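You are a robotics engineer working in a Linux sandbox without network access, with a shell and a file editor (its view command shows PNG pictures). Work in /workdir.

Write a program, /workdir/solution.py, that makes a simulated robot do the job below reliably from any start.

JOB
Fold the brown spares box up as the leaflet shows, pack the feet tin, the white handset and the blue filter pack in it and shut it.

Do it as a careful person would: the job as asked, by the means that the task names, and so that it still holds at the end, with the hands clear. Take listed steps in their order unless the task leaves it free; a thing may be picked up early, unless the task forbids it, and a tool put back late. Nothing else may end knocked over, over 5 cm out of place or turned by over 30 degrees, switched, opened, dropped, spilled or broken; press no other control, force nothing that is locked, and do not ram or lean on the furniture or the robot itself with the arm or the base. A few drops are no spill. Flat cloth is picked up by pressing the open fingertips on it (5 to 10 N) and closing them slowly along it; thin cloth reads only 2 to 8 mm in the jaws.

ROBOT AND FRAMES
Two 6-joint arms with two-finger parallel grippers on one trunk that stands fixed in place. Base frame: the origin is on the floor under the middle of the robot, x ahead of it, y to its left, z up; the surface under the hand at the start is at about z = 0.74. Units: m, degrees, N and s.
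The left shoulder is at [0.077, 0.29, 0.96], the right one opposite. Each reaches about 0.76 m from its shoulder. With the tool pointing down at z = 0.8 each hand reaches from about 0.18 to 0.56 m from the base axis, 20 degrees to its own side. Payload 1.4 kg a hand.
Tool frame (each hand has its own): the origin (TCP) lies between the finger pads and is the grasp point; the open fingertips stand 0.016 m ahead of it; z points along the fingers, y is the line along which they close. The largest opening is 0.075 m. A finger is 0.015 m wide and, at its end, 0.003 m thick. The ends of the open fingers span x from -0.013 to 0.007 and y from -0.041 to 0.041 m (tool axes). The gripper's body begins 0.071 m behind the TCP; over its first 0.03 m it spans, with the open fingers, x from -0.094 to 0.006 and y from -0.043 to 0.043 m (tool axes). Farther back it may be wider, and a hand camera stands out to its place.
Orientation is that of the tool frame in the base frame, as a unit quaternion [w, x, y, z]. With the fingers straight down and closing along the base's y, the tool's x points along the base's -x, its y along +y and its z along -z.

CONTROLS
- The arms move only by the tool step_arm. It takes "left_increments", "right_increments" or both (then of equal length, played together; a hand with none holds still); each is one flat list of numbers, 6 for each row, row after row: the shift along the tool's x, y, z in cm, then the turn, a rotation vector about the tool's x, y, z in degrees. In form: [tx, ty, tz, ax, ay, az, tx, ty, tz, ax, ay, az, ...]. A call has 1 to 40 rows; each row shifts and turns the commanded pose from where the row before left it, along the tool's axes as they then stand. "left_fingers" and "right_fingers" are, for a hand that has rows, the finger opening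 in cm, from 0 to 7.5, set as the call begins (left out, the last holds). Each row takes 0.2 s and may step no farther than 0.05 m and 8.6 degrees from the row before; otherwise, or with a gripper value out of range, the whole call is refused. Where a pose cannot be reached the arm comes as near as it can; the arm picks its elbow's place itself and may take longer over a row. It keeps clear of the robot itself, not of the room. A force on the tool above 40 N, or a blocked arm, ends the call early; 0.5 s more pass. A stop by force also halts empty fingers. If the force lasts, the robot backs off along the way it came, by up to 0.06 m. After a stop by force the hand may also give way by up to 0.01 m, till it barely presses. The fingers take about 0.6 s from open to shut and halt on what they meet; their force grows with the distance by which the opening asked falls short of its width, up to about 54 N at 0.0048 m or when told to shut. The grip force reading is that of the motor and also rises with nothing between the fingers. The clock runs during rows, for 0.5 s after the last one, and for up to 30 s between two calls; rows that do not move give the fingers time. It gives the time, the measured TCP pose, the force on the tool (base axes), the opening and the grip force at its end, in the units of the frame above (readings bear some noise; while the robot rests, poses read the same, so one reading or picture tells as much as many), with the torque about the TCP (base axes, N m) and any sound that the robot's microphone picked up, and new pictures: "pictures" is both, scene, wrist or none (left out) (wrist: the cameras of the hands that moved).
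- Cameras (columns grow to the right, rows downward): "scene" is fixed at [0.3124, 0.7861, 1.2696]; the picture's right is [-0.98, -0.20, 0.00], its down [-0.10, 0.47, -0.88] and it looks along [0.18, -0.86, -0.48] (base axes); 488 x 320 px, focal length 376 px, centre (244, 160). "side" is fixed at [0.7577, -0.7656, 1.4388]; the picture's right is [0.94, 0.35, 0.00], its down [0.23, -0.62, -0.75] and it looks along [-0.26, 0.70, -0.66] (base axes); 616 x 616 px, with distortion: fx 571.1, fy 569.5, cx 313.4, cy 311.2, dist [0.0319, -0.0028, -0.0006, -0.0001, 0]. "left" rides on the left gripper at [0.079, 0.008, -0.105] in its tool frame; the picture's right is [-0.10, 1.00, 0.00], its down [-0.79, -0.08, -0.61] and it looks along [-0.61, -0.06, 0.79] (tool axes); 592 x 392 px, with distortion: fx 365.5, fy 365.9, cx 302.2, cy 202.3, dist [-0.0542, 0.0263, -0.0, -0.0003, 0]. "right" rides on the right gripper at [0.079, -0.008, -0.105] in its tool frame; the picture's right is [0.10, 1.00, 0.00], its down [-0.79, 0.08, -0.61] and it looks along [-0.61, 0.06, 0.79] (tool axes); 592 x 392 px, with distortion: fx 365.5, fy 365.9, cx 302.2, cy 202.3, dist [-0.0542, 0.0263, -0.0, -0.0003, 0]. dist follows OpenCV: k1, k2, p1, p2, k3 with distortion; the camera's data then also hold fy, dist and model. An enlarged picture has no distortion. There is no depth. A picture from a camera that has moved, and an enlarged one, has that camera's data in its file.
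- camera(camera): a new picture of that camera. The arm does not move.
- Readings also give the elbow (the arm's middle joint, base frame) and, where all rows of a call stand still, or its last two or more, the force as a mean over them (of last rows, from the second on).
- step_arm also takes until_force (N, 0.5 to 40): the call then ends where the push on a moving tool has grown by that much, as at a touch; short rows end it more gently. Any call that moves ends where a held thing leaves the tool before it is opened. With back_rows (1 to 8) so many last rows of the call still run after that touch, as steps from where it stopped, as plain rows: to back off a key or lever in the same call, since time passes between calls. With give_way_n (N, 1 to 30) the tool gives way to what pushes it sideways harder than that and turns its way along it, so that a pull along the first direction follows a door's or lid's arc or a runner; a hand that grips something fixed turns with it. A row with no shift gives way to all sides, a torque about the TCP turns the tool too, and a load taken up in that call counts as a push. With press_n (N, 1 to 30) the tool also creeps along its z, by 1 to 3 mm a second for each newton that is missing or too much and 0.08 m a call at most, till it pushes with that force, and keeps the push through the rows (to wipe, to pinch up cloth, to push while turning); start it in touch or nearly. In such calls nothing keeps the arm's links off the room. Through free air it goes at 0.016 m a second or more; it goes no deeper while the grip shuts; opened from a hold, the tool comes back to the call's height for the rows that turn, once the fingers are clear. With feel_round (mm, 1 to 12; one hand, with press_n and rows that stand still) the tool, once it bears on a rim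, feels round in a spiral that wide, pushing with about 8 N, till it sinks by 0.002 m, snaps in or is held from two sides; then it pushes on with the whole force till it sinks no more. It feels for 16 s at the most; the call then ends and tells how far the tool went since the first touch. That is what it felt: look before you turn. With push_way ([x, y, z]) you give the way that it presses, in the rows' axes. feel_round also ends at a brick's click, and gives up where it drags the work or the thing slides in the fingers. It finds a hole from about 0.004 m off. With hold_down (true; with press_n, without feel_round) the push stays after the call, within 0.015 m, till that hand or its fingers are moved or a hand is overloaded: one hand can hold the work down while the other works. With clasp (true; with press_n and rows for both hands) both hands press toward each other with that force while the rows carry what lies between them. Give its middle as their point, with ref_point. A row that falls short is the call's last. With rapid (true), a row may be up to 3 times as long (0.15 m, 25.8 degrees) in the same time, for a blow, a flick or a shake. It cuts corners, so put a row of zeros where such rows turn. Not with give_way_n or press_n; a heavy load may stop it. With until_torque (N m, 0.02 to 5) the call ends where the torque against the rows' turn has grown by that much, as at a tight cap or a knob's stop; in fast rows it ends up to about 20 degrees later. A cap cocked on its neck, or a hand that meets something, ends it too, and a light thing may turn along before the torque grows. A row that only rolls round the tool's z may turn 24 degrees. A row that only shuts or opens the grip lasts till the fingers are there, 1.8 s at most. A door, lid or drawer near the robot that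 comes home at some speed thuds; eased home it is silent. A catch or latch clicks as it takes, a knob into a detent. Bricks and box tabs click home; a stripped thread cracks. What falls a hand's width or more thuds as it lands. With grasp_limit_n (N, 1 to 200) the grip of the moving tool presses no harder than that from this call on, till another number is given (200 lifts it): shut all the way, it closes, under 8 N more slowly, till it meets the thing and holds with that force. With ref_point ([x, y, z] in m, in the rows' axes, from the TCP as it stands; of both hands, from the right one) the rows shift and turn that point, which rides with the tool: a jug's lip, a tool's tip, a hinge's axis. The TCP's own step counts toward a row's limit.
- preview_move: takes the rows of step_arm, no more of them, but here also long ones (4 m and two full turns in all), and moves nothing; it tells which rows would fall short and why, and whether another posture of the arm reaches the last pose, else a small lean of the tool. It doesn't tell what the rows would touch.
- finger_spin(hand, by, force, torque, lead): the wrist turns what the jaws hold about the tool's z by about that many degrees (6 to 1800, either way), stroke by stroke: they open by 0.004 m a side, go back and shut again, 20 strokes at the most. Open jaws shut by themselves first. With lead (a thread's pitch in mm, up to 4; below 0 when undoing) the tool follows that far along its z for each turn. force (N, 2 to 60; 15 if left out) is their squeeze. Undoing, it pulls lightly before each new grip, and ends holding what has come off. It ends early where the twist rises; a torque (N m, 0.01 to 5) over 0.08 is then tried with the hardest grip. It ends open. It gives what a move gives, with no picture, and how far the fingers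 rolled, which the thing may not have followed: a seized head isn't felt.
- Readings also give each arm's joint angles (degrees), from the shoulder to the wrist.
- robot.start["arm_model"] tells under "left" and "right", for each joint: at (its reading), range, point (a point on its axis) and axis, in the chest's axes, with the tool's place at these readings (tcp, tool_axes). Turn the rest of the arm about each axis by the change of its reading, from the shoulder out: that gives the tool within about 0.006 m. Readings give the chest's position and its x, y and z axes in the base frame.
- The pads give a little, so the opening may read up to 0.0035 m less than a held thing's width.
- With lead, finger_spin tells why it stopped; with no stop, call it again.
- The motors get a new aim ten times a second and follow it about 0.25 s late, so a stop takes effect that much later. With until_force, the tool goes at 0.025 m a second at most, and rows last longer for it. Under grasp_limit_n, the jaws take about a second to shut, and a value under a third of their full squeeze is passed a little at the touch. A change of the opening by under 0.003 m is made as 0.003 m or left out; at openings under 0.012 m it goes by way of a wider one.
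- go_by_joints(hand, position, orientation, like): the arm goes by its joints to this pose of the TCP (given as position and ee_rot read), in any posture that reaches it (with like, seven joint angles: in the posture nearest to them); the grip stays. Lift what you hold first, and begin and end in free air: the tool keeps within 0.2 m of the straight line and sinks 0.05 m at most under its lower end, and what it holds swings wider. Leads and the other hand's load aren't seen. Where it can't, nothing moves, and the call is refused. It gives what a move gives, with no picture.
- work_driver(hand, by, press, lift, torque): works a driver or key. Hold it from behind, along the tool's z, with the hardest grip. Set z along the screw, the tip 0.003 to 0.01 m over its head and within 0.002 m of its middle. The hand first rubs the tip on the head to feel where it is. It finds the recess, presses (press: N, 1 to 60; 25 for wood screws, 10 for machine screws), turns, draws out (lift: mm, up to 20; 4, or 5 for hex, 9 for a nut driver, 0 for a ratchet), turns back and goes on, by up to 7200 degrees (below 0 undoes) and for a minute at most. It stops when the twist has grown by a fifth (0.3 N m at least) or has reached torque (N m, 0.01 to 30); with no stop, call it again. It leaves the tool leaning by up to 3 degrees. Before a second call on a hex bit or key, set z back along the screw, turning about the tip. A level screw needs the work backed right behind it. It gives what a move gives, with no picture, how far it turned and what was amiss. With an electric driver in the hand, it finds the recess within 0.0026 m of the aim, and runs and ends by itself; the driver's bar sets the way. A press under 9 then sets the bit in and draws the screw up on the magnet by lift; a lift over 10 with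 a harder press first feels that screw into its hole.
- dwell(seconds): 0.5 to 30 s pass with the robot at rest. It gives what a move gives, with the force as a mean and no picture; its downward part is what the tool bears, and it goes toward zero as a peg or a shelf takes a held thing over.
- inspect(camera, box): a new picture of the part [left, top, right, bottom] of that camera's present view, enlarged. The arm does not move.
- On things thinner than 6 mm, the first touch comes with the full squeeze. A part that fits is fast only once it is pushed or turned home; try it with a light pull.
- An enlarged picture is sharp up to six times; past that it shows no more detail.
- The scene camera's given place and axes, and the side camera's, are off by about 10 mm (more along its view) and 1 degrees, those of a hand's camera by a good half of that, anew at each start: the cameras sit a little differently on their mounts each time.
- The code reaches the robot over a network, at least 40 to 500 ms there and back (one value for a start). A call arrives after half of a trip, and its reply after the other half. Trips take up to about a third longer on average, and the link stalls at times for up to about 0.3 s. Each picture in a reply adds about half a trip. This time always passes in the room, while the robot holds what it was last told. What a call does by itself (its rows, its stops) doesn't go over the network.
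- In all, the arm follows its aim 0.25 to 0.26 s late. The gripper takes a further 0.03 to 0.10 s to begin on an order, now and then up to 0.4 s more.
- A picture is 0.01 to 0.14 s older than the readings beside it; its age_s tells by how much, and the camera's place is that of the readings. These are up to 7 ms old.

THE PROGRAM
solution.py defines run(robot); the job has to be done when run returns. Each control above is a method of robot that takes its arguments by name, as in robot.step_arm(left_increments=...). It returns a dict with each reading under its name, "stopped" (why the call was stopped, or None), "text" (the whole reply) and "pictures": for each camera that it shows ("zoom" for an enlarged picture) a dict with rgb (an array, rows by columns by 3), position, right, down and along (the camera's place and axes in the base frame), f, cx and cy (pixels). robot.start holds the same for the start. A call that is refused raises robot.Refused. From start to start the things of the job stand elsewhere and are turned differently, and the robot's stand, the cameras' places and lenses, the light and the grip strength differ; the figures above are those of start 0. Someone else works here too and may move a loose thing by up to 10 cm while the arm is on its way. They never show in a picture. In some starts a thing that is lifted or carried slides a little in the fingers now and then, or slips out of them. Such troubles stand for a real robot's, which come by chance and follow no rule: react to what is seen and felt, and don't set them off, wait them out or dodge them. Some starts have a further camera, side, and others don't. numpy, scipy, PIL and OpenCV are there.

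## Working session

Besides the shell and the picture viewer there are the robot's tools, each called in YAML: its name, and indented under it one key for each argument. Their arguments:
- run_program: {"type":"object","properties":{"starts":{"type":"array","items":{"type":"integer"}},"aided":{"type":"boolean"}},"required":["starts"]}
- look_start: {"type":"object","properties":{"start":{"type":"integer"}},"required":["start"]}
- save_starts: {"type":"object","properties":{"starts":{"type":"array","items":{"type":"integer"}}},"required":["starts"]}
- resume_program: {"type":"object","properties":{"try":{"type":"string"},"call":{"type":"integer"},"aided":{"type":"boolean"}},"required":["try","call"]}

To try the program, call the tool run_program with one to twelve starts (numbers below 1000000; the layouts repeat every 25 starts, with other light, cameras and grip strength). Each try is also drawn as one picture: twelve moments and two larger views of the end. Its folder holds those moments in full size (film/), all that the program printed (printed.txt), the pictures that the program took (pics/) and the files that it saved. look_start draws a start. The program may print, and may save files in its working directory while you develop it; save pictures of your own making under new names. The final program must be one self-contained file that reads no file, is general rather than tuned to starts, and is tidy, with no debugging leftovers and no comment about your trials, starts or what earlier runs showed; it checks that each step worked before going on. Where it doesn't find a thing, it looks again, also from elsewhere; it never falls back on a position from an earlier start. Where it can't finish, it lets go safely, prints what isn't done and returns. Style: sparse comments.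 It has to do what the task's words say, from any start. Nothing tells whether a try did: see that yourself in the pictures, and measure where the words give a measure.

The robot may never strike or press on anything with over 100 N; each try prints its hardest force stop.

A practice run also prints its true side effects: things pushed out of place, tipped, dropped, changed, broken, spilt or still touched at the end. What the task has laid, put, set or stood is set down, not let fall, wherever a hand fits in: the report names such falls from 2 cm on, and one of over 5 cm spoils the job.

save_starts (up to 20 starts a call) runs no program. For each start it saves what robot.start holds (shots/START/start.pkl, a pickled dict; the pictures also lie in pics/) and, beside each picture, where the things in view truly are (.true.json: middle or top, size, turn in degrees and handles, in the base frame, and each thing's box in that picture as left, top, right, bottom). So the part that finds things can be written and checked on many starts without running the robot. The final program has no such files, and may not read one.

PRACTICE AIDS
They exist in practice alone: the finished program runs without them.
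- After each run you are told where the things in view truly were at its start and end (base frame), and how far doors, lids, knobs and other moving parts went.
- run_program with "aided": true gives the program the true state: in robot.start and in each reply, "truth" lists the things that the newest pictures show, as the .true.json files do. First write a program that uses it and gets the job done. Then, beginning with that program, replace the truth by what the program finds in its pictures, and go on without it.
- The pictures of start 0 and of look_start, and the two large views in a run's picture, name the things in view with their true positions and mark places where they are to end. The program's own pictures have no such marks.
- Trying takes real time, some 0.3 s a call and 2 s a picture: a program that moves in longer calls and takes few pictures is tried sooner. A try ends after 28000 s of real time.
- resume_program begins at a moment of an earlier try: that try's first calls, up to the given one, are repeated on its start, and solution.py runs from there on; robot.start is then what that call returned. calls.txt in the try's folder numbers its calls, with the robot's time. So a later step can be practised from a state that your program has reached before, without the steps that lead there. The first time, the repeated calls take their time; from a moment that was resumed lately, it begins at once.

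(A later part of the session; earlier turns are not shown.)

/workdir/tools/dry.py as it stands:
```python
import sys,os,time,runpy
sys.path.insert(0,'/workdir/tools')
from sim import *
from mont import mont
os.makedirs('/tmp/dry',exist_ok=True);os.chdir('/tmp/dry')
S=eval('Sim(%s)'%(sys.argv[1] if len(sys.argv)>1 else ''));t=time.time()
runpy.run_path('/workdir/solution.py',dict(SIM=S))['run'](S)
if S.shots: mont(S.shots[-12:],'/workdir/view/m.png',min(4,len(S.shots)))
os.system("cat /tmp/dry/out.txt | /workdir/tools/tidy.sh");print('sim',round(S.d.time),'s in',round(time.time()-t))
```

```bash
cd /workdir && cat src/80_job.py src/90_run.py exp/b1.py exp/dev.py tools/build.sh; cat /tmp/p.py; ls /tmp/*.py
```

```text
# ---------------------------------------------------------------- the job

class Job(Arranger):
    def fold_sides(self):
        angles = self.box.angles

        def lift(k):
            self.pinch(("side", k), WALL, (-40, 0, 40, 3), 135)

        def set_upright(k):
            if angles["side", k] < 68 and self.retries % 2:
                lift(k)
            else:
                self.push_side(k, max(20 - 2.5 * self.retries, 15))

        for k in (FAR, NEAR):
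            self.repeat("raising a side", lambda: lift(k), lambda: angles["side", k] > 50, [("side", k)], 14)
        for k in (FAR, NEAR):
            self.repeat("setting a side upright", lambda: set_upright(k), lambda: angles["side", k] > 82,
                        carried_by([("side", k)]), 5, lambda: angles["side", k] > 70)

    def fold_ear(self, k, end):
        angles, ear = self.box.angles, ("ear", k, end)
        least, top = (87, 182) if end == BACK else (82, 172)
        self.repeat("turning an ear in", lambda: self.sweep_ear(k, end, top + 7 * (self.retries + (k == FAR))),
                    lambda: angles[ear] > least, [("side", k), ear], 4, lambda: angles[ear] > least - 8, (80, 90))

    def fold_ears(self):
        for end in (BACK, FRONT):
            for k in (NEAR, FAR):
                self.fold_ear(k, end)

    def fold_front(self):
        angles, wall = self.box.angles, ["front", "ridge", "inner"]

        def turned():
            return sum(angles[name] for name in wall)

        def lift():
            self.pinch("inner", INNER + RIDGE / 2, (-13, -12, -11, 3), 75, (14, 15, 16, 1), 20, [90])

        def crease():
            if turned() < 30 and self.retries % 2:
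                lift()
            else:
                self.crease_ridge()

        self.repeat("lifting the inner wall's edge", lift, lambda: turned() > max(23 - self.retries, 16), ["inner"], 12)
        for k in (NEAR, FAR):
            self.repeat("setting a side upright", lambda: self.push_side(k),
                        lambda: angles["side", k] > 84, [("side", k)], 1, lambda: True)
        self.repeat("creasing the front wall's top", crease, lambda: turned() > 70, wall[:2], 7, hoped=(22, 46))
        self.repeat("locking the front wall", self.roll_front, lambda: angles["front"] > 68 and "click" in self.arms.heard,
                    wall, 5, lambda: angles["front"] > 78, (90, 90, 90))
        locked = wall + [name for k in (NEAR, FAR) for name in (("side", k), ("ear", k, FRONT))]
        angles.update(dict.fromkeys(locked, 89.5))
        self.attempt("spreading the sides", self.spread_sides)
        self.look()

    def crease_lid(self):
        angles = self.box.angles
        for k in (FAR, NEAR):
            wing = "wing", k
            self.repeat("folding a wing of the lid", lambda: self.pinch(wing, WING, (200, 226, 252, 3), 170),
                        lambda: angles[wing] > 84, [wing], 16, lambda: angles[wing] > 76)
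        self.repeat("folding the lid's flap", lambda: self.pinch("flap", FLAP, (-20, 0, 20, 3), 95, inside=30),
                    lambda: angles["flap"] > 26, ["flap"], 10, lambda: angles["flap"] > 18)

    def square_back_ears(self):
        """Nudges the back ears in if they have come to stand in the back wall's way."""
        ears = [("ear", k, BACK) for k in (NEAR, FAR)]
        self.look(ears)
        for ear in ears:
            for top in (104, 110 if self.tin.packed else 182):
                if self.box.angles[ear] < 85:
                    self.attempt("turning an ear in", self.sweep_ear, ear[1], BACK, top)
                    self.look(ears)

    def pack(self, thing):
        def slot():
            frame = self.box.frame
            return np.r_[frame.at(*thing.slot[:2])[:2], bearing(frame.axes[:, 0]) + thing.slot[2]]

        for tries in range(13):
            if tries:
                self.attempt(f"packing the {thing.name}", self.fetch, thing, slot(), True)
                self.look()
            self.locate(thing)
            astray = cdist(thing.outline(), thing.outline(slot())).min(1).max()
            thing.packed = self.holds(thing) and astray < 0.011 + 0.003 * tries
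            if thing.packed:
                return
        raise Failed(f"packing the {thing.name}")

    def pack_all(self):
        self.square_back_ears()
        for thing in self.things:
            self.settle()
            self.pack(thing)

    def close(self):
        angles, lid = self.box.angles, ["back", "lid", "flap"]

        def raise_back_wall():
            self.square_back_ears()
            self.raise_lid()

        self.repeat("raising the back wall", raise_back_wall, lambda: angles["back"] > 15, lid, hoped=(25, 0, 52))
        self.repeat("shutting the lid", self.shut_lid, lambda: angles["back"] + angles["lid"] > 174, lid, hoped=(89, 91, 88))


def run(robot):
    job = Job(robot)
    steps = {"finding the box": job.survey, "freeing it": job.free_blank, "folding the sides up": job.fold_sides,
             "turning the ears in": job.fold_ears, "locking the front wall": job.fold_front,
             "folding the lid's wings and flap": job.crease_lid, "packing": job.pack_all, "shutting the lid": job.close}
    try:
        for name in list(steps):
            steps[name]()
            del steps[name]
            print(f"Done: {name}.")
    except (Failed, Hindered, robot.Refused, ValueError) as why:
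        job.clear()
        print(f"Gave up: {why}. Not done: {', '.join(steps)}.")
        return
    print("The box is folded, packed and shut.")
def body(J):
    steps=dict(survey=J.survey,free=J.free_blank,sides=J.fold_sides,ears=J.fold_ears,front=J.fold_front,creased=J.crease_lid,packed=J.pack_all,shut=J.close)
    names=list(steps);a,_,b=opt('STEPS','-').partition('-')
    for n in names[names.index(a or 'survey'):names.index(b or ('shut' if _ else a))+1]: steps[n]();J.mark(n)


import zlib, pickle, traceback, builtins, time
_out=open('out.txt','w');T0=time.time()
def print(*a):
    if 'stopped in row' not in str(a[0]): builtins.print(*a,file=_out,flush=True)
np.set_printoptions(precision=1, suppress=True, linewidth=200)
def short(n): return n if isinstance(n,str) else n[0][0]+'NF'[n[1]<0]+('' if len(n)<3 else 'bf'[n[2]<0])
def true_name(n,m):
    if isinstance(n,str): return {'front':'front wall','ridge':'wall top','inner':'inner wall','back':'back wall','lid':'lid','flap':'lid flap'}.get(n)
    w='right' if n[1]*m>0 else 'left'
    return {'side':w+' side','wing':w+' lid wing','ear':w+(' back ear' if n[-1]>0 else ' front ear')}.get(n[0])
class Log:
    def __init__(s,robot):
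        s._r=robot; s.start=robot.start; s.Refused=robot.Refused; s.T={}; s.fresh=set(); s.log=[('start',{},s.strip(robot.start))]; s.old={}; s.npic=0
    def strip(s,r):
        s.T.update({t['name']:t for t in r.get('truth',[])})
        if 'truth' in r: s.fresh={t['name'] for t in r['truth']}
        return {k:v for k,v in r.items() if k!='pictures'}
    def __getattr__(s,n):
        def f(**k):
            if time.time()-T0>60*opt('LIMIT',70): raise Failed('REAL TIME LIMIT')
            r=getattr(s._r,n)(**k); s.log.append((n,k,s.strip(r)))
            if r.get('heard'): print('   heard',r['heard'])
            if r.get('stopped'): print('   STOP',[(x.name,x.lineno) for x in traceback.extract_stack() if x.name in {**vars(Folder),**vars(Mover)} or x.name in('withdraw','clear','views_from')][:1],'+%d'%(len(s.log)-1),r['stopped'].split(':',1)[-1][:52])
            return r
        return f
    def angles(s,m): return {n:s.T[k]['now'] for n in PANELS if (k:='brown spares box '+str(true_name(n,m))) in s.T}
    def place(s):
        T=s.T;b=T['brown spares box'];y=np.radians(b['yaw']);R2=rot(2,y)[:2,:2];M=[[1,0,0],[0,1,0],[0,0,.057]];r=[0,0,0]
        for n,p in (('right side',(.0865,0)),('left side',(-.0865,0)),('back wall',(0,.0865)),('front wall',(0,-.0865))):
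            if 'brown spares box '+n in s.fresh:
                d=R2@p;M+=[[1,0,-d[1]],[0,1,d[0]]];r+=list(vec(*T['brown spares box '+n]['pivot'][:2])-b['centre'][:2]-d)
        return np.r_[b['centre'][:2],y+np.pi/2]+np.linalg.lstsq(M,r,rcond=None)[0]
def pl(p): return '%.0f,%.0f,%.1f'%(p[0]*1000,p[1]*1000,wrap(np.degrees(p[2])))
def opt(k,d=None): return globals().get(k,d)
def tp(p): return '-' if p is None else '%.0f,%.0f,%.0f'%(p[0]*1000,p[1]*1000,wrap(p[2]))
class Dev(Job):
    def __init__(s,robot):
        s.R=Log(robot);super().__init__(s.R);s.marks={};s.n0=0;s.old={};s.looks=[];s.shots=[];s.tf=(vec(0,0,0),vec(0,0,0));s.busy=''
        if opt('SIM'):
            s.arms.cal={h:np.r_[np.zeros(17),-1,-1] for h in HANDS};SAG[:]=0;PLAY[:]=1e-5;DROOP[:]=0
            def find(t,*a): t.place=s.true_thing(t);return True
            Thing.find=find;Box.agreement=lambda *a:1;Table.update=lambda *a:0
        if opt('STATE'):
            m=pickle.loads(zlib.decompress(STATE));s.n0=m['call'];s.arms.__dict__.update(m['arms']);s.R.T=m['T'];s.box.__dict__.update(m['box']);s.__dict__.update(m['job'])
            for t,p in zip(s.things,m['things']): t.place=p
            s.make_table(*m['table'])
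    def make_table(s,edge,top,cloth):
        t=s.table=Table.__new__(Table);t.points=level_grid(t.LOW,t.HIGH,t.CELL,TABLE);t.edge=edge
        if top is None: top=t.points[...,0]>edge;cloth=top&False;t.off_cloth=1+0.*top;t.heaps=np.zeros((0,3))
        t.inland=t.CELL*signed_distance(~top);t.cloth=cloth;t.update([],False)
    def n(s): return s.n0+len(s.R.log)-1
    def mark(s,name,say=True):
        s.marks[name]=zlib.compress(pickle.dumps(dict(call=s.n(),T=s.R.T,arms={k:v for k,v in s.arms.__dict__.items() if k not in('robot','reading')},box=s.box.__dict__,
            things=[t.place for t in s.things],table=(s.table.edge,s.table.inland>0,s.table.cloth),
            job={k:v for k,v in s.__dict__.items() if k not in('R','arms','box','marks','n0','old','looks','shots','things','tin','table')})))
        if say: pickle.dump(s.marks,open('marks.pkl','wb'));print('==',name,s.n(),'%.0fmin'%((time.time()-T0)/60))
    def mine(s,p):
        a,b=s.tf;return np.r_[b[:2]+rot(2,b[2]-a[2])[:2,:2]@(p[:2]-a[:2]),p[2]+b[2]-a[2]]
    def true_place(s): return s.mine(s.R.place())
    def true_thing(s,t):
        if t.name in s.R.T: d=s.R.T[t.name];p=s.mine(vec(*d['centre'][:2],np.radians(d['yaw']+90*(not t.round))));return p*(1,1,180/np.pi)
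    def changes(s,place,angles,key):
        d={'at':pl(place),**{short(n):str(round(a)) for n,a in angles.items()}};o=s.old.get(key,{});s.old[key]=d
        return ' '.join(f'{k}={v}' for k,v in d.items() if o.get(k,'0')!=v)
    def true(s,key='t'): return s.changes(s.true_place(),s.R.angles(s.box.mirror),key) if s.R.T else ''
    def adopt(s): s.box.place=s.true_place();s.box.angles.update(s.R.angles(s.box.mirror))
    def newest_views(s,poses):
        if opt('SIM'): return []
        V=super().newest_views(poses)
        for v in V: v.n=s.n();s.shots.append(dict(n=s.n(),hand=v.hand,way=v.way,i=len(s.R.log)-1))
        return V
    def say_things(s):
        o=[]
        for t in s.things:
            T=s.true_thing(t);last=s.old.get(t.name)
            if t.place is not None and (last is None or np.hypot(*(t.place-last)[:2])>.008):
                s.old[t.name]=t.place.copy();o.append(t.name.split()[-1][:4]+'='+tp(t.place)+('' if T is None or np.hypot(*(T-t.place)[:2])<.005 else '!'+tp(T)))
        for n in ('orange t-shirt','folded orange t-shirt'):
            if n in s.R.T:
                c=1000*vec(*s.R.T[n]['centre'][:2]);d=c-s.old.setdefault(n,c)
                if np.hypot(*d-s.old.get(n+'d',0))>4: s.old[n+'d']=d;o.append('%s%+.0f%+.0f'%(n[:4].upper(),*d))
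        return ' '.join(o)
    def survey(s):
        if opt('SIM'):
            s.box.mirror=1 if np.sin(s.R.place()[2])<0 else -1;s.adopt();s.make_table(opt('EDGE',.2),None,None);[t.find() for t in s.things];return
        V=super().survey()
        if s.R.T: s.tf=(s.R.place(),s.box.place.copy())
        print('found',pl(s.box.place),'agree %.2f'%s.box.agreement(V),pl(s.tf[0]),'edge %.3f'%s.table.edge,s.say_things())
        return V
    def locate(s,t):
        super().locate(t);x=s.say_things()
        if x: print(s.n(),x)
    def attempt(s,what,step,*v):
        s.mark(s.n(),False);s.busy=str(s.n())+' '+(step.__name__ if step.__name__[0]!='<' else what.split()[0])
        if step==s.slide: s.busy+=' '+pl(v[0])
        if step==s.tug: s.busy+=' '+tp(v[0])+' at '+tp(v[1])
        super().attempt(what,step,*v)
    def look(s,creases=(),hoped=None):
        before=(s.box.place.copy(),dict(s.box.angles));k=len(s.shots)
        if opt('SIM') or opt('TRUTH'): s.box.follow=lambda *a:s.adopt()
        try: V=super().look(creases,hoped)
        finally:
            s.box.__dict__.pop('follow',0)
            s.looks.append(dict(n=s.n(),shots=s.shots[k:],creases=creases,hoped=hoped,before=before,after=(s.box.place.copy(),dict(s.box.angles)),true=(s.true_place(),s.R.angles(s.box.mirror)) if s.R.T else None,fresh=s.R.fresh,cal=dict(s.arms.cal),mirror=s.box.mirror))
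        off=''
        if s.R.T:
            d=s.box.place-s.true_place();d[2]=np.radians(wrap(np.degrees(d[2])));A=s.R.angles(s.box.mirror);o=s.old.get('off',{})
            bad={n:a for n,a in A.items() if abs(a-s.box.angles[n])>4};s.old['off']=bad
            off=' '.join([f'!at{pl(d)}']*bool(np.hypot(*d[:2])>.003 or abs(d[2])>.02)+[f'!{short(n)}={a:.0f}' for n,a in bad.items() if abs(a-o.get(n,999))>3 or n in creases])
        g=s.box.agreement(V)
        print(s.busy,'>',s.changes(s.box.place,s.box.angles,'v'),off,s.say_things(),'' if g>.85 and len(V)<5 else 'agree %.2f/%d'%(g,len(V)));s.true()
        if opt('SIM') and opt('SNAP'): SIM.snap(at=(0,.05,.03),fl=560,size=(330,250))
        return V
    def plan(s,stages,least=-10,**r):
        c=choose(s.arms,s.table.heaps,stages,r,s.rng);f=[x.name for x in traceback.extract_stack() if not x.name.startswith(('plan','<'))][-1]
        if opt('VERBOSE') or c.room<8: print('  plan',f,*[f'{k}={v:.2g}' if isinstance(v,float) and abs(v)<1 else f'{k}={v:.0f}' if isinstance(v,float) else v for k,v in vars(c).items() if isinstance(v,(float,str,int)) and (opt('VERBOSE') or not k.startswith('hold'))])
        if c.room<least: raise Cramped('no room')
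        return c
    def go(s,hand,*poses,**k):
        super().go(hand,*poses,**k);f=[x for x in traceback.extract_stack() if x.name in opt('TRACE',())]
        if f: B=s.box.frame;print(' ',s.n(),f[0].name[:5],hand[0],B.local(s.arms.pose(hand)[0]).round(),'w%.0f'%s.arms.opening(hand),np.round(s.arms.reading[hand+'_force']@B.axes),s.true())
def run(robot):
    J=Dev(robot);t=time.process_time();t0=time.strftime('%H:%M')
    try: body(J)
    except Failed as e: print('FAILED',e)
    except Exception: print(''.join(l+'\n' for l in traceback.format_exc().splitlines() if l.startswith('  File') or not l.startswith(' '))[-400:])
    finally:
        pickle.dump(J.marks,open('marks.pkl','wb'));pickle.dump(J.R.log,open('log.pkl','wb'));pickle.dump(dict(shots=J.shots,looks=J.looks,balances=J.balances,cal=J.arms.cal,tf=J.tf),open('looks.pkl','wb'));print('end',t0,time.strftime('%H:%M'),J.n(),'cpu %.0f'%(time.process_time()-t),J.true('e'))
#!/bin/bash
cd /workdir; cat src/[0-8]*.py exp/dev.py - > solution.py; python3 -m py_compile solution.py
exec(open('/workdir/tools/lib.py').read())
import zlib
class Stop(Exception): pass
class T(Job):
    def __init__(s,n,k):
        m=pickle.loads(zlib.decompress(pickle.load(open(rdir(n)+'/marks.pkl','rb'))[k]))
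        s.arms=FakeArms(m['arms']['cal']);s.box=Box();s.box.__dict__.update(m['box']);s.things=s.tin,_,_=Tin(),Handset(),Pack()
        for t,p in zip(s.things,m['things']): t.place=p
        edge,top,cloth=m['table'];t=s.table=Table.__new__(Table);t.points=level_grid(t.LOW,t.HIGH,t.CELL,TABLE);t.edge=edge
        t.inland=t.CELL*signed_distance(~top);t.cloth=cloth;t.update([],False);s.rng=np.random.default_rng(0);s.retries=0;s.n=0
    def plan(s,stages,least=-10,**r):
        c=choose(s.arms,s.table.heaps,stages,r,s.rng);print('   ',*[f'{k}={v:.0f}' if isinstance(v,float) else v for k,v in vars(c).items() if isinstance(v,(float,str,int))]);raise Stop
    def look(s,*a): return []
    def views_of(s,*a): return []
    def attempt(s,what,step,*v):
        if step==s.slide: print('   slide',s.box.place*(1000,1000,57.3),v[0]*(1000,1000,57.3));return
        print('  ',what,s.box.place*(1000,1000,57.3),[s.box.frame.local(x).round() for x in v])
        for _ in range(2):
            try: step(*v)
            except Stop: pass
        raise Stop
for n in sys.argv[1:]:
    print(n);n,k=n.split(':')
    try: T(n,int(k)).free_blank()
    except Stop: pass
/tmp/a.py
/tmp/b.py
/tmp/cr.py
/tmp/e1.py
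/tmp/e2.py
/tmp/e3.py
/tmp/e4.py
/tmp/e5.py
/tmp/ev.py
/tmp/ev2.py
/tmp/far.py
/tmp/h.py
/tmp/lo.py
/tmp/m.py
/tmp/p.py
/tmp/s.py
/tmp/s1.py
/tmp/t.py
/tmp/t1.py
/tmp/t2.py
/tmp/t3.py
/tmp/t4.py
/tmp/t5.py
/tmp/tins.py
/tmp/z.py
```

```bash
cd /workdir && (echo "LIMIT=45;STEPS='-free'"; cat exp/b1.py) | tools/build.sh && export OMP_NUM_THREADS=1 && time python3 tools/dry.py "box=(.40,.10,-180),mu=(.8,.5,1)" ; cat /tmp/dry/out.txt; ls runs | tail -12; for s in 27 44 45 60; do echo "--- $s"; head -30 runs/063_start$s/out.txt; done
```

```text
== survey 0 0min
== free 0 0min
end 16:33 16:33 0 cpu 0 at=400,100,-90.0
sim 0 s in 0
== survey 0 0min
== free 0 0min
end 16:33 16:33 0 cpu 0 at=400,100,-90.0
062_start116
062_start117
062_start121
062_start122
062_start123
063_start122
063_start25
063_start27
063_start40
063_start44
063_start45
063_start60
--- 27
found 485,-99,-63.1 agree 0.99 486,-96,-63.0 edge 0.271 tin=345,264,154 hand=561,229,44 pack=680,-518,122
== survey 15 1min
15 draw_out 435,-69,-68.8 PIN 664,-176,1 > at=460,-76,-65.7   
33 draw_out 410,-56,-71.5 PIN 637,-164,1 > at=437,-63,-66.3  ORAN-9+4 
50 draw_out 387,-43,-72.0 PIN 622,-149,1 FIRM > at=434,-67,-75.4  ORAN-16+5 
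   STOP [('draw_out', 1359)] +80  the force on the tool passed its limit at 40 N (the
70 draw_out 384,-37,-81.1 PIN 610,-125,1 FIRM > at=423,-62,-75.6  ORAN-22+8 
95 draw_out 373,-32,-81.3 PIN 598,-116,1 FIRM > at=417,-50,-75.7  ORAN-28+13 
115 draw_out 367,-20,-81.5 PIN 592,-107,1 FIRM > at=408,-43,-77.7  ORAN-33+18 
FAILED the box is caught in cloth
end 15:16 16:12 136 cpu 26 at=409,-44,-77.8 front=1 back=-1 sN=1 eNf=1 sF=2 wF=1 eFf=1 eFb=1
--- 44
found 441,117,-69.4 agree 0.99 454,121,-69.0 edge 0.262 tin=382,431,165 hand=518,433,63 pack=649,-272,159
== survey 15 1min
15 draw_out 391,97,-75.1 PIN 643,-29,1 > at=396,99,-61.6   
   STOP [('draw_out', 1361)] +39  the force on the tool passed its limit at 40 N (the
32 draw_out 376,99,-67.3 PIN 616,-17,1 > at=397,97,-61.4   
53 draw_out 377,97,-67.1 PIN 622,-8,1 FIRM > at=394,99,-64.7  ORAN-8-5 
75 draw_out 374,99,-70.4 PIN 613,-23,1 FIRM > at=331,92,-64.0   agree 0.99/8
== free 98 35min
98 slide 398,100,-90.0 > at=371,108,-82.3   
107 slide 398,100,-90.0 > at=387,98,-88.9   
116 raising > at=389,98,-89.0 sF=17   
133 raising > at=386,98,-89.0 sF=31   
150 raising > at=388,98,-89.1 sF=61   
170 slide 422,100,-90.0 > at=421,101,-89.7   
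179 raising > at=419,102,-89.6 sN=17   
197 raising > at=418,102,-89.6 sN=33   
215 raising > at=417,102,-89.5 sN=63   
235 setting > at=417,102,-89.4 sF=82   
254 setting > sF=93 eFf=-32 eFb=-34   
278 setting > at=417,103,-89.5 sN=88 eNf=-15 eNb=-16   
== sides 299 43min
299 turning > at=422,106,-87.4 sN=87 eNb=7   
315 turning > sN=72 eNb=90   
331 turning > sF=83 eFb=90   
347 turning > sN=69 eNf=90   
363 turning > at=422,106,-87.3 sF=77 eFf=80   
379 turning > at=422,106,-87.4 sF=76 eFf=88   
== ears 395 48min
395 lift > at=422,109,-87.4 inner=8   
413 lift > at=422,114,-87.5 inner=14   
--- 45
found 314,-92,105.6 agree 0.98 316,-91,106.1 edge 0.142 tin=252,311,21 hand=418,245,-10 pack=628,-356,132
== survey 15 1min
15 draw_out 284,-102,99.9 PIN 487,-164,1 > at=302,-106,109.3   
35 draw_out 272,-96,103.5 PIN 478,-164,1 > at=293,-101,111.7   
  plan draw_out left x=-14 y=-12 heading=-67 lean=0 pin_heading=-7 pin_lean=0 40 press=21 room=-6
drawing the box out: left hand out of reach, approached as far as the arm can: row 13 (row 13: the arm would meet the other arm; short by 0.033 m and 2.0 degrees)
54 draw_out 263,-91,106.0 PIN 484,-164,1 FIRM > at=295,-100,112.3   
76 draw_out 275,-120,106.5 PIN 487,-161,1 FIRM > at=290,-118,116.1   
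  plan draw_out right x=-2 y=-139 heading=70 lean=6 pin_heading=-70 pin_lean=35 40 press=21 room=-6
98 draw_out 260,-108,110.4 PIN 484,-164,1 FIRM > at=282,-111,115.9  ORAN-7+2 
121 draw_out 262,-111,110.1 PIN 478,-164,1 FIRM > at=255,-111,110.1   
== free 144 60min
  plan pinch right -90 y=-39 pitch=12 room=6
144 raising > at=258,-111,110.3 sF=8   
  plan pinch right -90 y=-40 pitch=11 room=7
161 raising > at=261,-110,110.6 sF=15   
181 raising > at=262,-110,110.6 sF=32   
FAILED REAL TIME LIMIT
end 15:15 16:17 204 cpu 35 at=261,-110,110.5 sF=31 eFf=1
--- 60
found 328,-69,96.9 agree 0.99 336,-61,98.0 edge 0.136 tin=390,-566,148!223,353,-130 hand=416,318,-120 pack=630,-333,168
== survey 15 1min
15 draw_out 288,-79,91.1 PIN 478,-62,1 > at=319,-79,100.5   
   STOP [('draw_out', 1359)] +45  the force on the tool passed its limit at 40 N (the
35 draw_out 289,-99,94.8 PIN 478,-68,1 FIRM > at=319,-95,107.2   
  plan draw_out right x=-7 y=-107 heading=4 lean=0 pin_heading=-32 pin_lean=21 press=21 room=-2
61 draw_out 279,-75,101.5 PIN 478,-71,1 FIRM > at=318,-65,96.4   
   STOP [('draw_out', 1359)] +94  the force on the tool passed its limit at 40 N (the
84 draw_out 288,-95,90.6 PIN 478,-68,1 FIRM > at=304,-93,96.1   
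== free 109 37min
109 raising > sF=12 !sF=16  
126 raising > at=305,-93,96.3 sF=36 !sF=32  
143 raising > at=306,-92,96.4 sF=63   
162 slide 362,-148,94.0 > at=351,-144,98.0  FOLD+2-17 
171 slide 374,-140,96.0 > at=375,-135,95.7   
180 slide 386,-100,90.0 > at=385,-93,88.7   
189 raising > at=382,-94,88.6 sN=13   
  plan pinch right 90 y=4 pitch=-10 room=6
207 raising > at=382,-93,88.5 sN=29   
  plan pinch right 90 y=7 pitch=-9 room=6
226 raising > at=382,-94,88.6 sN=56   
247 setting > at=382,-93,88.6 sF=82 eFf=-1 eFb=-1  ORAN+6+5 
266 setting > sF=88 eFf=-9 eFb=-10   
287 setting > at=382,-92,88.6 sN=84 eNf=-8 eNb=-11   
== sides 308 53min
308 turning > at=382,-93,88.6 sN=68 eNb=90   
324 turning > sF=73 eFb=83   
340 turning > at=382,-93,88.5 sF=71 eFb=90   
356 turning > eNf=88   
372 turning > at=382,-92,88.6 sF=77 eFf=85   
real	0m0.575s
user	0m0.374s
sys	0m0.096s
```

run_program:
  starts: [25,27,60,44,45,40]
  aided: true

```text
start 25: the program ran to its end; ended at 127 s after 52 calls; force stops 0; side effects: none; picture: runs/064_start25/film.png
truly, at the start (base frame, m): brown spares box middle [0.451, -0.047, 0.742], turned -158.0 degrees; feet tin middle [0.399, 0.304, 0.752], turned -49.0 degrees; brown spares box inside top [0.451, -0.048, 0.744], turned -158.0 degrees; white handset middle [0.643, 0.059, 0.748], turned 117.0 degrees; blue filter pack middle [0.663, -0.431, 0.75], turned -158.0 degrees; brown spares box right side middle [0.349, -0.088, 0.742], turned to 0.1 degrees (shut 90.0, open 0.0); brown spares box inner wall middle [0.391, 0.102, 0.742], turned to -0.0 degrees (shut 90.0, open 0.0); brown spares box wall top middle [0.4, 0.079, 0.742], turned to -0.0 degrees (shut 90.0, open 0.0); brown spares box right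 front ear middle [0.308, 0.016, 0.742], turned to 0.0 degrees (shut 90.0, open 0.0); brown spares box front wall middle [0.41, 0.055, 0.742], turned to -0.0 degrees (shut 90.0, open 0.0); brown spares box right back ear middle [0.39, -0.188, 0.742], turned to -0.0 degrees (shut 90.0, open 0.0); brown spares box back wall middle [0.492, -0.148, 0.742], turned to 0.0 degrees (shut 90.0, open 0.0); brown spares box left front ear middle [0.51, 0.098, 0.743], turned to -0.0 degrees (shut 90.0, open 0.0); brown spares box right lid wing middle [0.44, -0.285, 0.742], turned to 0.0 degrees (shut 90.0, open 0.0); brown spares box lid middle [0.531, -0.245, 0.742], turned to -0.0 degrees (shut 90.0, open 0.0); brown spares box left side middle [0.552, -0.006, 0.743], turned to -0.0 degrees (shut 90.0, open 0.0)
truly, at the end (base frame, m): brown spares box middle [0.417, -0.023, 0.742], turned -162.0 degrees; feet tin middle [0.399, 0.304, 0.752], turned -49.0 degrees; brown spares box inside top [0.417, -0.025, 0.743], turned -162.0 degrees; white handset middle [0.643, 0.059, 0.748], turned 117.0 degrees; blue filter pack middle [0.663, -0.431, 0.75], turned -158.0 degrees; brown spares box lid middle [0.484, -0.225, 0.742], turned to -0.0 degrees (shut 90.0, open 0.0); brown spares box back wall middle [0.451, -0.127, 0.742], turned to 0.0 degrees (shut 90.0, open 0.0); brown spares box left lid wing middle [0.579, -0.197, 0.742], turned to 0.8 degrees (shut 90.0, open 0.0); brown spares box right lid wing middle [0.39, -0.259, 0.742], turned to 0.3 degrees (shut 90.0, open 0.0); brown spares box left back ear middle [0.554, -0.092, 0.742], turned to 0.0 degrees (shut 90.0, open 0.0); brown spares box lid flap middle [0.515, -0.32, 0.742], turned to 0.0 degrees (shut 90.0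, open 0.0); brown spares box right back ear middle [0.347, -0.16, 0.742], turned to 0.0 degrees (shut 90.0, open 0.0); brown spares box left side middle [0.52, 0.011, 0.742], turned to 0.0 degrees (shut 90.0, open 0.0); brown spares box right side middle [0.313, -0.057, 0.742], turned to 0.3 degrees (shut 90.0, open 0.0); orange t-shirt middle [0.717, -0.179, 0.766], its own corners (two of the hem, then the upper outer ends) [[0.654, -0.217, 0.742], [0.719, -0.178, 0.742], [0.787, -0.272, 0.741], [0.64, -0.099, 0.741]], the middle of its top edge [0.81, -0.184, 0.745], 23% lying open; brown spares box inner wall middle [0.366, 0.13, 0.742], turned to -0.0 degrees (shut 90.0, open 0.0)
truly, parts that move: brown spares box right side turns from 90 (shut) to 0 (open) degrees: 0.1 at the start, 0.1 to 0.3 on the way, 0.3 at the end; brown spares box inner wall turns from 90 (shut) to 0 (open) degrees: -0 at the start, -0 to -0 on the way, -0 at the end; brown spares box wall top turns from 90 (shut) to 0 (open) degrees: -0 at the start, -0 to -0 on the way, -0 at the end; brown spares box right front ear turns from 90 (shut) to 0 (open) degrees: 0 at the start, 0 to 0 on the way, 0 at the end; brown spares box front wall turns from 90 (shut) to 0 (open) degrees: -0 at the start, -0 to 0.1 on the way, 0.1 at the end; brown spares box right back ear turns from 90 (shut) to 0 (open) degrees: -0 at the start, -0 to -0 on the way, 0 at the end; brown spares box back wall turns from 90 (shut) to 0 (open) degrees: 0 at the start, 0 to 0.2 on the way, 0 at the end; brown spares box left front ear turns from 90 (shut) to 0 (open) degrees: -0 at the start, -0 to -0 on the way, 0 at the end

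start 27: the program ran to its end; ended at 377 s after 174 calls; force stops 3, the hardest at 40 N; side effects: ft tee was pushed out of place; sb box is still touched; sb box front is still touched; ft tee is still touched; picture: runs/064_start27/film.png
truly, at the start (base frame, m): brown spares box middle [0.486, -0.096, 0.743], turned -153.0 degrees; feet tin middle [0.347, 0.265, 0.752], turned -26.0 degrees; brown spares box inside top [0.487, -0.098, 0.744], turned -153.0 degrees; white handset middle [0.562, 0.229, 0.748], turned -47.0 degrees; blue filter pack middle [0.683, -0.515, 0.75], turned -149.0 degrees; brown spares box right side middle [0.389, -0.146, 0.742], turned to 0.1 degrees (shut 90.0, open 0.0); brown spares box inner wall middle [0.413, 0.047, 0.742], turned to -0.0 degrees (shut 90.0, open 0.0); brown spares box wall top middle [0.424, 0.024, 0.743], turned to -0.0 degrees (shut 90.0, open 0.0); brown spares box right front ear middle [0.338, -0.046, 0.742], turned to 0.1 degrees (shut 90.0, open 0.0); brown spares box right back ear middle [0.438, -0.243, 0.742], turned to -0.0 degrees (shut 90.0, open 0.0); brown spares box front wall middle [0.436, 0.001, 0.743], turned to -0.0 degrees (shut 90.0, open 0.0); brown spares box back wall middle [0.536, -0.194, 0.743], turned to 0.0 degrees (shut 90.0, open 0.0); brown spares box left front ear middle [0.532, 0.053, 0.744], turned to -0.0 degrees (shut 90.0, open 0.0); brown spares box right lid wing middle [0.496, -0.334, 0.742], turned to -0.0 degrees (shut 90.0, open 0.0); brown spares box left side middle [0.583, -0.047, 0.744], turned to 0.0 degrees (shut 90.0, open 0.0); brown spares box lid middle [0.583, -0.286, 0.743], turned to -0.3 degrees (shut 90.0, open 0.0)
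truly, at the end (base frame, m): brown spares box middle [0.528, -0.112, 0.742], turned 173.0 degrees; feet tin middle [0.347, 0.265, 0.752], turned -26.0 degrees; brown spares box inside top [0.528, -0.114, 0.743], turned 173.0 degrees; white handset middle [0.562, 0.229, 0.748], turned -47.0 degrees; blue filter pack middle [0.683, -0.515, 0.75], turned -149.0 degrees; brown spares box left back ear middle [0.623, -0.233, 0.742], turned to -0.1 degrees (shut 90.0, open 0.0); brown spares box right front ear middle [0.433, 0.011, 0.742], turned to 0.8 degrees (shut 90.0, open 0.0); brown spares box front wall middle [0.541, -0.004, 0.741], turned to -0.0 degrees (shut 90.0, open 0.0); brown spares box right side middle [0.419, -0.1, 0.742], turned to 0.0 degrees (shut 90.0, open 0.0); brown spares box left side middle [0.636, -0.125, 0.742], turned to 1.6 degrees (shut 90.0, open 0.0); brown spares box wall top middle [0.544, 0.022, 0.741], turned to 0.1 degrees (shut 90.0, open 0.0); orange t-shirt middle [0.759, -0.224, 0.764], its own corners (two of the hem, then the upper outer ends) [[0.645, -0.217, 0.751], [0.763, -0.226, 0.741], [0.85, -0.302, 0.741], [0.661, -0.203, 0.74]], the middle of its top edge [0.853, -0.187, 0.743], 23% lying open; brown spares box inner wall middle [0.547, 0.047, 0.742], turned to -0.1 degrees (shut 90.0, open 0.0); brown spares box back wall middle [0.515, -0.221, 0.742], turned to -0.0 degrees (shut 90.0, open 0.0); brown spares box left lid wing middle [0.601, -0.339, 0.742], turned to 1.1 degrees (shut 90.0, open 0.0); brown spares box left front ear middle [0.649, -0.014, 0.742], turned to 0.1 degrees (shut 90.0, open 0.0)
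truly, parts that move: brown spares box right side turns from 90 (shut) to 0 (open) degrees: 0.1 at the start, -0 to 0.7 on the way, 0 at the end; brown spares box inner wall turns from 90 (shut) to 0 (open) degrees: -0 at the start, -0.1 to -0 on the way, -0.1 at the end; brown spares box wall top turns from 90 (shut) to 0 (open) degrees: -0 at the start, -0.2 to 0.1 on the way, 0.1 at the end; brown spares box right front ear turns from 90 (shut) to 0 (open) degrees: 0.1 at the start, 0.1 to 0.9 on the way, 0.8 at the end; brown spares box right back ear turns from 90 (shut) to 0 (open) degrees: -0 at the start, -0 to 0.8 on the way, 0.4 at the end; brown spares box front wall turns from 90 (shut) to 0 (open) degrees: -0 at the start, -0 to 0.4 on the way, -0 at the end; brown spares box back wall turns from 90 (shut) to 0 (open) degrees: 0 at the start, -0.3 to 0.8 on the way, -0 at the end; brown spares box left front ear turns from 90 (shut) to 0 (open) degrees: -0 at the start, -0.1 to 0.1 on the way, 0.1 at the end

start 60: the program ran to its end; ended at 103 s after 41 calls; force stops 0; side effects: none; picture: runs/064_start60/film.png
truly, at the start (base frame, m): brown spares box middle [0.336, -0.061, 0.742], turned 8.0 degrees; feet tin middle [0.223, 0.359, 0.752], turned -129.0 degrees; brown spares box inside top [0.336, -0.06, 0.744], turned 8.0 degrees; white handset middle [0.418, 0.329, 0.748], turned 151.0 degrees; blue filter pack middle [0.644, -0.32, 0.75], turned 79.0 degrees; brown spares box lid flap middle [0.293, 0.248, 0.742], turned to -0.0 degrees (shut 90.0, open 0.0); brown spares box left side middle [0.228, -0.076, 0.742], turned to 0.0 degrees (shut 90.0, open 0.0); brown spares box lid middle [0.307, 0.15, 0.742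], turned to -0.0 degrees (shut 90.0, open 0.0); brown spares box right lid wing middle [0.405, 0.166, 0.743], turned to -0.0 degrees (shut 90.0, open 0.0); brown spares box left front ear middle [0.244, -0.187, 0.742], turned to -0.0 degrees (shut 90.0, open 0.0); brown spares box front wall middle [0.351, -0.17, 0.742], turned to -0.0 degrees (shut 90.0, open 0.0); brown spares box left lid wing middle [0.208, 0.139, 0.742], turned to 0.0 degrees (shut 90.0, open 0.0); brown spares box wall top middle [0.355, -0.195, 0.742], turned to -0.0 degrees (shut 90.0, open 0.0); brown spares box left back ear middle [0.213, 0.031, 0.742], turned to 0.0 degrees (shut 90.0, open 0.0); brown spares box inner wall middle [0.358, -0.221, 0.742], turned to -0.0 degrees (shut 90.0, open 0.0); brown spares box back wall middle [0.321, 0.047, 0.742], turned to -0.0 degrees (shut 90.0, open 0.0)
truly, at the end (base frame, m): brown spares box middle [0.334, -0.063, 0.742], turned 8.0 degrees; feet tin middle [0.223, 0.359, 0.752], turned -129.0 degrees; brown spares box inside top [0.334, -0.062, 0.743], turned 8.0 degrees; white handset middle [0.418, 0.329, 0.748], turned 151.0 degrees; blue filter pack middle [0.644, -0.32, 0.75], turned 79.0 degrees; brown spares box right side middle [0.443, -0.049, 0.742], turned to 1.4 degrees (shut 90.0, open 0.0); brown spares box right front ear middle [0.457, -0.16, 0.742], turned to -0.0 degrees (shut 90.0, open 0.0); brown spares box front wall middle [0.349, -0.172, 0.742], turned to -0.6 degrees (shut 90.0, open 0.0); brown spares box lid flap middle [0.293, 0.247, 0.742], turned to 0.2 degrees (shut 90.0, open 0.0); brown spares box wall top middle [0.352, -0.197, 0.742], turned to 0.1 degrees (shut 90.0, open 0.0); brown spares box inner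 wall middle [0.356, -0.223, 0.741], turned to 0.4 degrees (shut 90.0, open 0.0); brown spares box right back ear middle [0.428, 0.059, 0.742], turned to -0.1 degrees (shut 90.0, open 0.0); orange t-shirt middle [0.586, -0.052, 0.769], its own corners (two of the hem, then the upper outer ends) [[0.505, -0.053, 0.742], [0.571, -0.06, 0.741], [0.601, -0.164, 0.741], [0.564, 0.05, 0.741]], the middle of its top edge [0.653, -0.103, 0.745], 21% lying open; brown spares box back wall middle [0.32, 0.045, 0.742], turned to 0.0 degrees (shut 90.0, open 0.0); brown spares box left side middle [0.226, -0.078, 0.742], turned to -0.0 degrees (shut 90.0, open 0.0); brown spares box left front ear middle [0.241, -0.188, 0.742], turned to -0.0 degrees (shut 90.0, open 0.0)
truly, parts that move: brown spares box lid flap turns from 90 (shut) to 0 (open) degrees: -0 at the start, -0 to 0.2 on the way, 0.2 at the end; brown spares box left side turns from 90 (shut) to 0 (open) degrees: 0 at the start, 0 to 0 on the way, -0 at the end; brown spares box lid turns from 90 (shut) to 0 (open) degrees: -0 at the start, -0 to 0.1 on the way, 0.1 at the end; brown spares box right lid wing turns from 90 (shut) to 0 (open) degrees: -0 at the start, -0 to -0 on the way, 0 at the end; brown spares box left front ear turns from 90 (shut) to 0 (open) degrees: -0 at the start, -0 to -0 on the way, -0 at the end; brown spares box front wall turns from 90 (shut) to 0 (open) degrees: -0 at the start, -0.8 to -0 on the way, -0.6 at the end; brown spares box left lid wing turns from 90 (shut) to 0 (open) degrees: 0 at the start, 0 to 0 on the way, 0 at the end; brown spares box wall top turns from 90 (shut) to 0 (open) degrees: -0 at the start, -0 to 0.2 on the way, 0.1 at the end

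start 44: the program ran to its end; ended at 143 s after 50 calls; force stops 0; side effects: none; picture: runs/064_start44/film.png
truly, at the start (base frame, m): brown spares box middle [0.454, 0.121, 0.741], turned -159.0 degrees; feet tin middle [0.391, 0.432, 0.752], turned 167.0 degrees; brown spares box inside top [0.454, 0.119, 0.743], turned -159.0 degrees; white handset middle [0.526, 0.434, 0.748], turned -26.0 degrees; blue filter pack middle [0.663, -0.268, 0.75], turned 69.0 degrees; brown spares box right back ear middle [0.391, -0.02, 0.741], turned to 0.0 degrees (shut 90.0, open 0.0); brown spares box right side middle [0.352, 0.082, 0.741], turned to 0.0 degrees (shut 90.0, open 0.0); brown spares box inner wall middle [0.396, 0.271, 0.741], turned to 0.0 degrees (shut 90.0, open 0.0); brown spares box wall top middle [0.405, 0.247, 0.741], turned to 0.0 degrees (shut 90.0, open 0.0); brown spares box right front ear middle [0.312, 0.186, 0.741], turned to -0.0 degrees (shut 90.0, open 0.0); brown spares box front wall middle [0.414, 0.223, 0.741], turned to -0.0 degrees (shut 90.0, open 0.0); brown spares box right lid wing middle [0.439, -0.117, 0.741], turned to 0.0 degrees (shut 90.0, open 0.0); brown spares box back wall middle [0.493, 0.019, 0.741], turned to -0.0 degrees (shut 90.0, open 0.0); brown spares box left front ear middle [0.515, 0.264, 0.741], turned to -0.0 degrees (shut 90.0, open 0.0); brown spares box lid middle [0.53, -0.078, 0.741], turned to -0.0 degrees (shut 90.0, open 0.0); brown spares box left side middle [0.556, 0.16, 0.741], turned to 0.0 degrees (shut 90.0, open 0.0)
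truly, at the end (base frame, m): brown spares box middle [0.409, 0.095, 0.742], turned -164.0 degrees; feet tin middle [0.391, 0.432, 0.752], turned 167.0 degrees; brown spares box inside top [0.41, 0.093, 0.743], turned -164.0 degrees; white handset middle [0.526, 0.434, 0.748], turned -26.0 degrees; blue filter pack middle [0.663, -0.268, 0.75], turned 69.0 degrees; brown spares box lid middle [0.468, -0.11, 0.741], turned to -0.0 degrees (shut 90.0, open 0.0); brown spares box inner wall middle [0.365, 0.249, 0.742], turned to -0.0 degrees (shut 90.0, open 0.0); brown spares box left lid wing middle [0.564, -0.086, 0.742], turned to 0.5 degrees (shut 90.0, open 0.0); brown spares box back wall middle [0.439, -0.01, 0.741], turned to -0.0 degrees (shut 90.0, open 0.0); brown spares box wall top middle [0.372, 0.225, 0.742], turned to -0.0 degrees (shut 90.0, open 0.0); brown spares box lid flap middle [0.495, -0.206, 0.742], turned to 0.1 degrees (shut 90.0, open 0.0); brown spares box right lid wing middle [0.373, -0.141, 0.742], turned to 0.1 degrees (shut 90.0, open 0.0); brown spares box front wall middle [0.379, 0.2, 0.742], turned to 0.0 degrees (shut 90.0, open 0.0); brown spares box left back ear middle [0.544, 0.02, 0.742], turned to 0.1 degrees (shut 90.0, open 0.0); brown spares box left front ear middle [0.483, 0.232, 0.742], turned to 0.0 degrees (shut 90.0, open 0.0); brown spares box right back ear middle [0.335, -0.04, 0.742], turned to 0.0 degrees (shut 90.0, open 0.0)
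truly, parts that move: brown spares box right back ear turns from 90 (shut) to 0 (open) degrees: 0 at the start, 0 to 0 on the way, 0 at the end; brown spares box right side turns from 90 (shut) to 0 (open) degrees: 0 at the start, 0 to 0 on the way, 0 at the end; brown spares box inner wall turns from 90 (shut) to 0 (open) degrees: 0 at the start, 0 to 0 on the way, -0 at the end; brown spares box wall top turns from 90 (shut) to 0 (open) degrees: 0 at the start, 0 to 0 on the way, -0 at the end; brown spares box right front ear turns from 90 (shut) to 0 (open) degrees: -0 at the start, -0 to -0 on the way, 0 at the end; brown spares box front wall turns from 90 (shut) to 0 (open) degrees: -0 at the start, -0 to -0 on the way, 0 at the end; brown spares box right lid wing turns from 90 (shut) to 0 (open) degrees: 0 at the start, 0 to 0.1 on the way, 0.1 at the end; brown spares box back wall turns from 90 (shut) to 0 (open) degrees: -0 at the start, -0 to 1.3 on the way, -0 at the end

start 45: the program ran to its end; ended at 139 s after 52 calls; force stops 0; side effects: none; picture: runs/064_start45/film.png
truly, at the start (base frame, m): brown spares box middle [0.316, -0.091, 0.742], turned 16.0 degrees; feet tin middle [0.254, 0.312, 0.752], turned 23.0 degrees; brown spares box inside top [0.316, -0.089, 0.743], turned 16.0 degrees; white handset middle [0.418, 0.247, 0.748], turned -100.0 degrees; blue filter pack middle [0.63, -0.354, 0.75], turned 41.0 degrees; brown spares box right lid wing middle [0.353, 0.144, 0.742], turned to -0.0 degrees (shut 90.0, open 0.0); brown spares box lid middle [0.258, 0.114, 0.742], turned to 0.0 degrees (shut 90.0, open 0.0); brown spares box lid flap middle [0.231, 0.21, 0.742], turned to -0.0 degrees (shut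 90.0, open 0.0); brown spares box back wall middle [0.287, 0.014, 0.742], turned to 0.0 degrees (shut 90.0, open 0.0); brown spares box right back ear middle [0.392, 0.043, 0.742], turned to 0.0 degrees (shut 90.0, open 0.0); brown spares box left lid wing middle [0.162, 0.09, 0.741], turned to 0.0 degrees (shut 90.0, open 0.0); brown spares box left side middle [0.211, -0.121, 0.742], turned to 0.0 degrees (shut 90.0, open 0.0); brown spares box left back ear middle [0.182, -0.016, 0.742], turned to 0.0 degrees (shut 90.0, open 0.0); brown spares box left front ear middle [0.242, -0.228, 0.742], turned to -0.0 degrees (shut 90.0, open 0.0); brown spares box right side middle [0.421, -0.061, 0.742], turned to 0.0 degrees (shut 90.0, open 0.0); brown spares box front wall middle [0.346, -0.196, 0.742], turned to -0.0 degrees (shut 90.0, open 0.0)
truly, at the end (base frame, m): brown spares box middle [0.298, -0.102, 0.742], turned 11.0 degrees; feet tin middle [0.254, 0.312, 0.752], turned 23.0 degrees; brown spares box inside top [0.298, -0.101, 0.743], turned 11.0 degrees; white handset middle [0.418, 0.247, 0.748], turned -100.0 degrees; blue filter pack middle [0.63, -0.354, 0.75], turned 41.0 degrees; brown spares box right front ear middle [0.427, -0.19, 0.743], turned to 1.2 degrees (shut 90.0, open 0.0); brown spares box front wall middle [0.32, -0.209, 0.742], turned to 0.0 degrees (shut 90.0, open 0.0); brown spares box right side middle [0.405, -0.08, 0.742], turned to 1.1 degrees (shut 90.0, open 0.0); brown spares box wall top middle [0.325, -0.235, 0.742], turned to 0.0 degrees (shut 90.0, open 0.0); brown spares box inner wall middle [0.33, -0.26, 0.742], turned to -0.0 degrees (shut 90.0, open 0.0); orange t-shirt middle [0.592, -0.197, 0.767], its own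 corners (two of the hem, then the upper outer ends) [[0.523, -0.221, 0.741], [0.588, -0.199, 0.741], [0.656, -0.29, 0.741], [0.508, -0.094, 0.741]], the middle of its top edge [0.679, -0.197, 0.745], 24% lying open; brown spares box lid flap middle [0.236, 0.204, 0.742], turned to 0.0 degrees (shut 90.0, open 0.0); brown spares box left front ear middle [0.213, -0.233, 0.742], turned to 0.0 degrees (shut 90.0, open 0.0); brown spares box right back ear middle [0.383, 0.026, 0.742], turned to 0.0 degrees (shut 90.0, open 0.0); brown spares box left side middle [0.191, -0.124, 0.742], turned to 0.0 degrees (shut 90.0, open 0.0); brown spares box back wall middle [0.276, 0.005, 0.742], turned to -0.0 degrees (shut 90.0, open 0.0)
truly, parts that move: brown spares box right lid wing turns from 90 (shut) to 0 (open) degrees: -0 at the start, -0 to -0 on the way, 0 at the end; brown spares box lid turns from 90 (shut) to 0 (open) degrees: 0 at the start, 0 to 0 on the way, 0 at the end; brown spares box lid flap turns from 90 (shut) to 0 (open) degrees: -0 at the start, -0 to -0 on the way, 0 at the end; brown spares box back wall turns from 90 (shut) to 0 (open) degrees: 0 at the start, 0 to 0 on the way, -0 at the end; brown spares box right back ear turns from 90 (shut) to 0 (open) degrees: 0 at the start, 0 to 0 on the way, 0 at the end; brown spares box left lid wing turns from 90 (shut) to 0 (open) degrees: 0 at the start, 0 to 0 on the way, 0 at the end; brown spares box left side turns from 90 (shut) to 0 (open) degrees: 0 at the start, 0 to 0 on the way, 0 at the end; brown spares box left back ear turns from 90 (shut) to 0 (open) degrees: 0 at the start, 0 to 0 on the way, 0 at the end

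start 40: the program ran to its end; ended at 79 s after 26 calls; force stops 0; side effects: none; picture: runs/064_start40/film.png
truly, at the start (base frame, m): brown spares box middle [0.435, -0.009, 0.741], turned 177.0 degrees; feet tin middle [0.398, 0.29, 0.752], turned 73.0 degrees; brown spares box inside top [0.434, -0.011, 0.743], turned 177.0 degrees; white handset middle [0.517, 0.375, 0.748], turned 100.0 degrees; blue filter pack middle [0.634, -0.351, 0.75], turned -37.0 degrees; brown spares box right front ear middle [0.331, 0.108, 0.741], turned to -0.0 degrees (shut 90.0, open 0.0); brown spares box inner wall middle [0.443, 0.152, 0.741], turned to 0.0 degrees (shut 90.0, open 0.0); folded orange t-shirt middle [0.383, -0.458, 0.771], turned -89.0 degrees; brown spares box wall top middle [0.441, 0.126, 0.741], turned to 0.0 degrees (shut 90.0, open 0.0); brown spares box front wall middle [0.44, 0.1, 0.741], turned to -0.0 degrees (shut 90.0, open 0.0); folded orange t-shirt middle [0.381, -0.455, 0.75], turned -91.0 degrees; brown spares box right side middle [0.326, -0.003, 0.741], turned to 0.0 degrees (shut 90.0, open 0.0); brown spares box lid flap middle [0.419, -0.321, 0.741], turned to 0.0 degrees (shut 90.0, open 0.0); brown spares box left front ear middle [0.549, 0.097, 0.741], turned to -0.0 degrees (shut 90.0, open 0.0); brown spares box right lid wing middle [0.324, -0.22, 0.741], turned to 0.0 degrees (shut 90.0, open 0.0); brown spares box left side middle [0.544, -0.014, 0.741], turned to 0.0 degrees (shut 90.0, open 0.0)
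truly, at the end (base frame, m): brown spares box middle [0.401, 0.014, 0.742], turned 179.0 degrees; feet tin middle [0.398, 0.29, 0.752], turned 73.0 degrees; brown spares box inside top [0.401, 0.012, 0.743], turned 179.0 degrees; white handset middle [0.517, 0.375, 0.748], turned 100.0 degrees; blue filter pack middle [0.634, -0.351, 0.75], turned -37.0 degrees; brown spares box left back ear middle [0.509, -0.096, 0.742], turned to 0.0 degrees (shut 90.0, open 0.0); brown spares box left lid wing middle [0.498, -0.203, 0.742], turned to 0.0 degrees (shut 90.0, open 0.0); brown spares box back wall middle [0.4, -0.095, 0.742], turned to -0.0 degrees (shut 90.0, open 0.0); brown spares box lid middle [0.399, -0.199, 0.741], turned to 0.0 degrees (shut 90.0, open 0.0); brown spares box left side middle [0.51, 0.013, 0.742], turned to 0.0 degrees (shut 90.0, open 0.0); orange t-shirt middle [0.663, -0.121, 0.772], its own corners (two of the hem, then the upper outer ends) [[0.584, -0.126, 0.741], [0.656, -0.117, 0.741], [0.712, -0.219, 0.741], [0.608, -0.044, 0.741]], the middle of its top edge [0.747, -0.143, 0.745], 20% lying open; brown spares box lid flap middle [0.398, -0.299, 0.742], turned to 0.0 degrees (shut 90.0, open 0.0); brown spares box right back ear middle [0.291, -0.094, 0.742], turned to 0.0 degrees (shut 90.0, open 0.0); brown spares box right lid wing middle [0.3, -0.201, 0.742], turned to 0.0 degrees (shut 90.0, open 0.0); brown spares box inner wall middle [0.403, 0.174, 0.742], turned to 0.0 degrees (shut 90.0, open 0.0); brown spares box wall top middle [0.402, 0.149, 0.742], turned to 0.0 degrees (shut 90.0, open 0.0)
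truly, parts that move: brown spares box right front ear turns from 90 (shut) to 0 (open) degrees: -0 at the start, -0 to -0 on the way, 0 at the end; brown spares box inner wall turns from 90 (shut) to 0 (open) degrees: 0 at the start, 0 to 0 on the way, 0 at the end; brown spares box wall top turns from 90 (shut) to 0 (open) degrees: 0 at the start, 0 to 0 on the way, 0 at the end; brown spares box front wall turns from 90 (shut) to 0 (open) degrees: -0 at the start, -0 to -0 on the way, 0 at the end; brown spares box right side turns from 90 (shut) to 0 (open) degrees: 0 at the start, 0 to 0 on the way, 0 at the end; brown spares box lid flap turns from 90 (shut) to 0 (open) degrees: 0 at the start, 0 to 0 on the way, 0 at the end; brown spares box left front ear turns from 90 (shut) to 0 (open) degrees: -0 at the start, -0 to -0 on the way, 0 at the end; brown spares box right lid wing turns from 90 (shut) to 0 (open) degrees: 0 at the start, 0 to 0 on the way, 0 at the end
```

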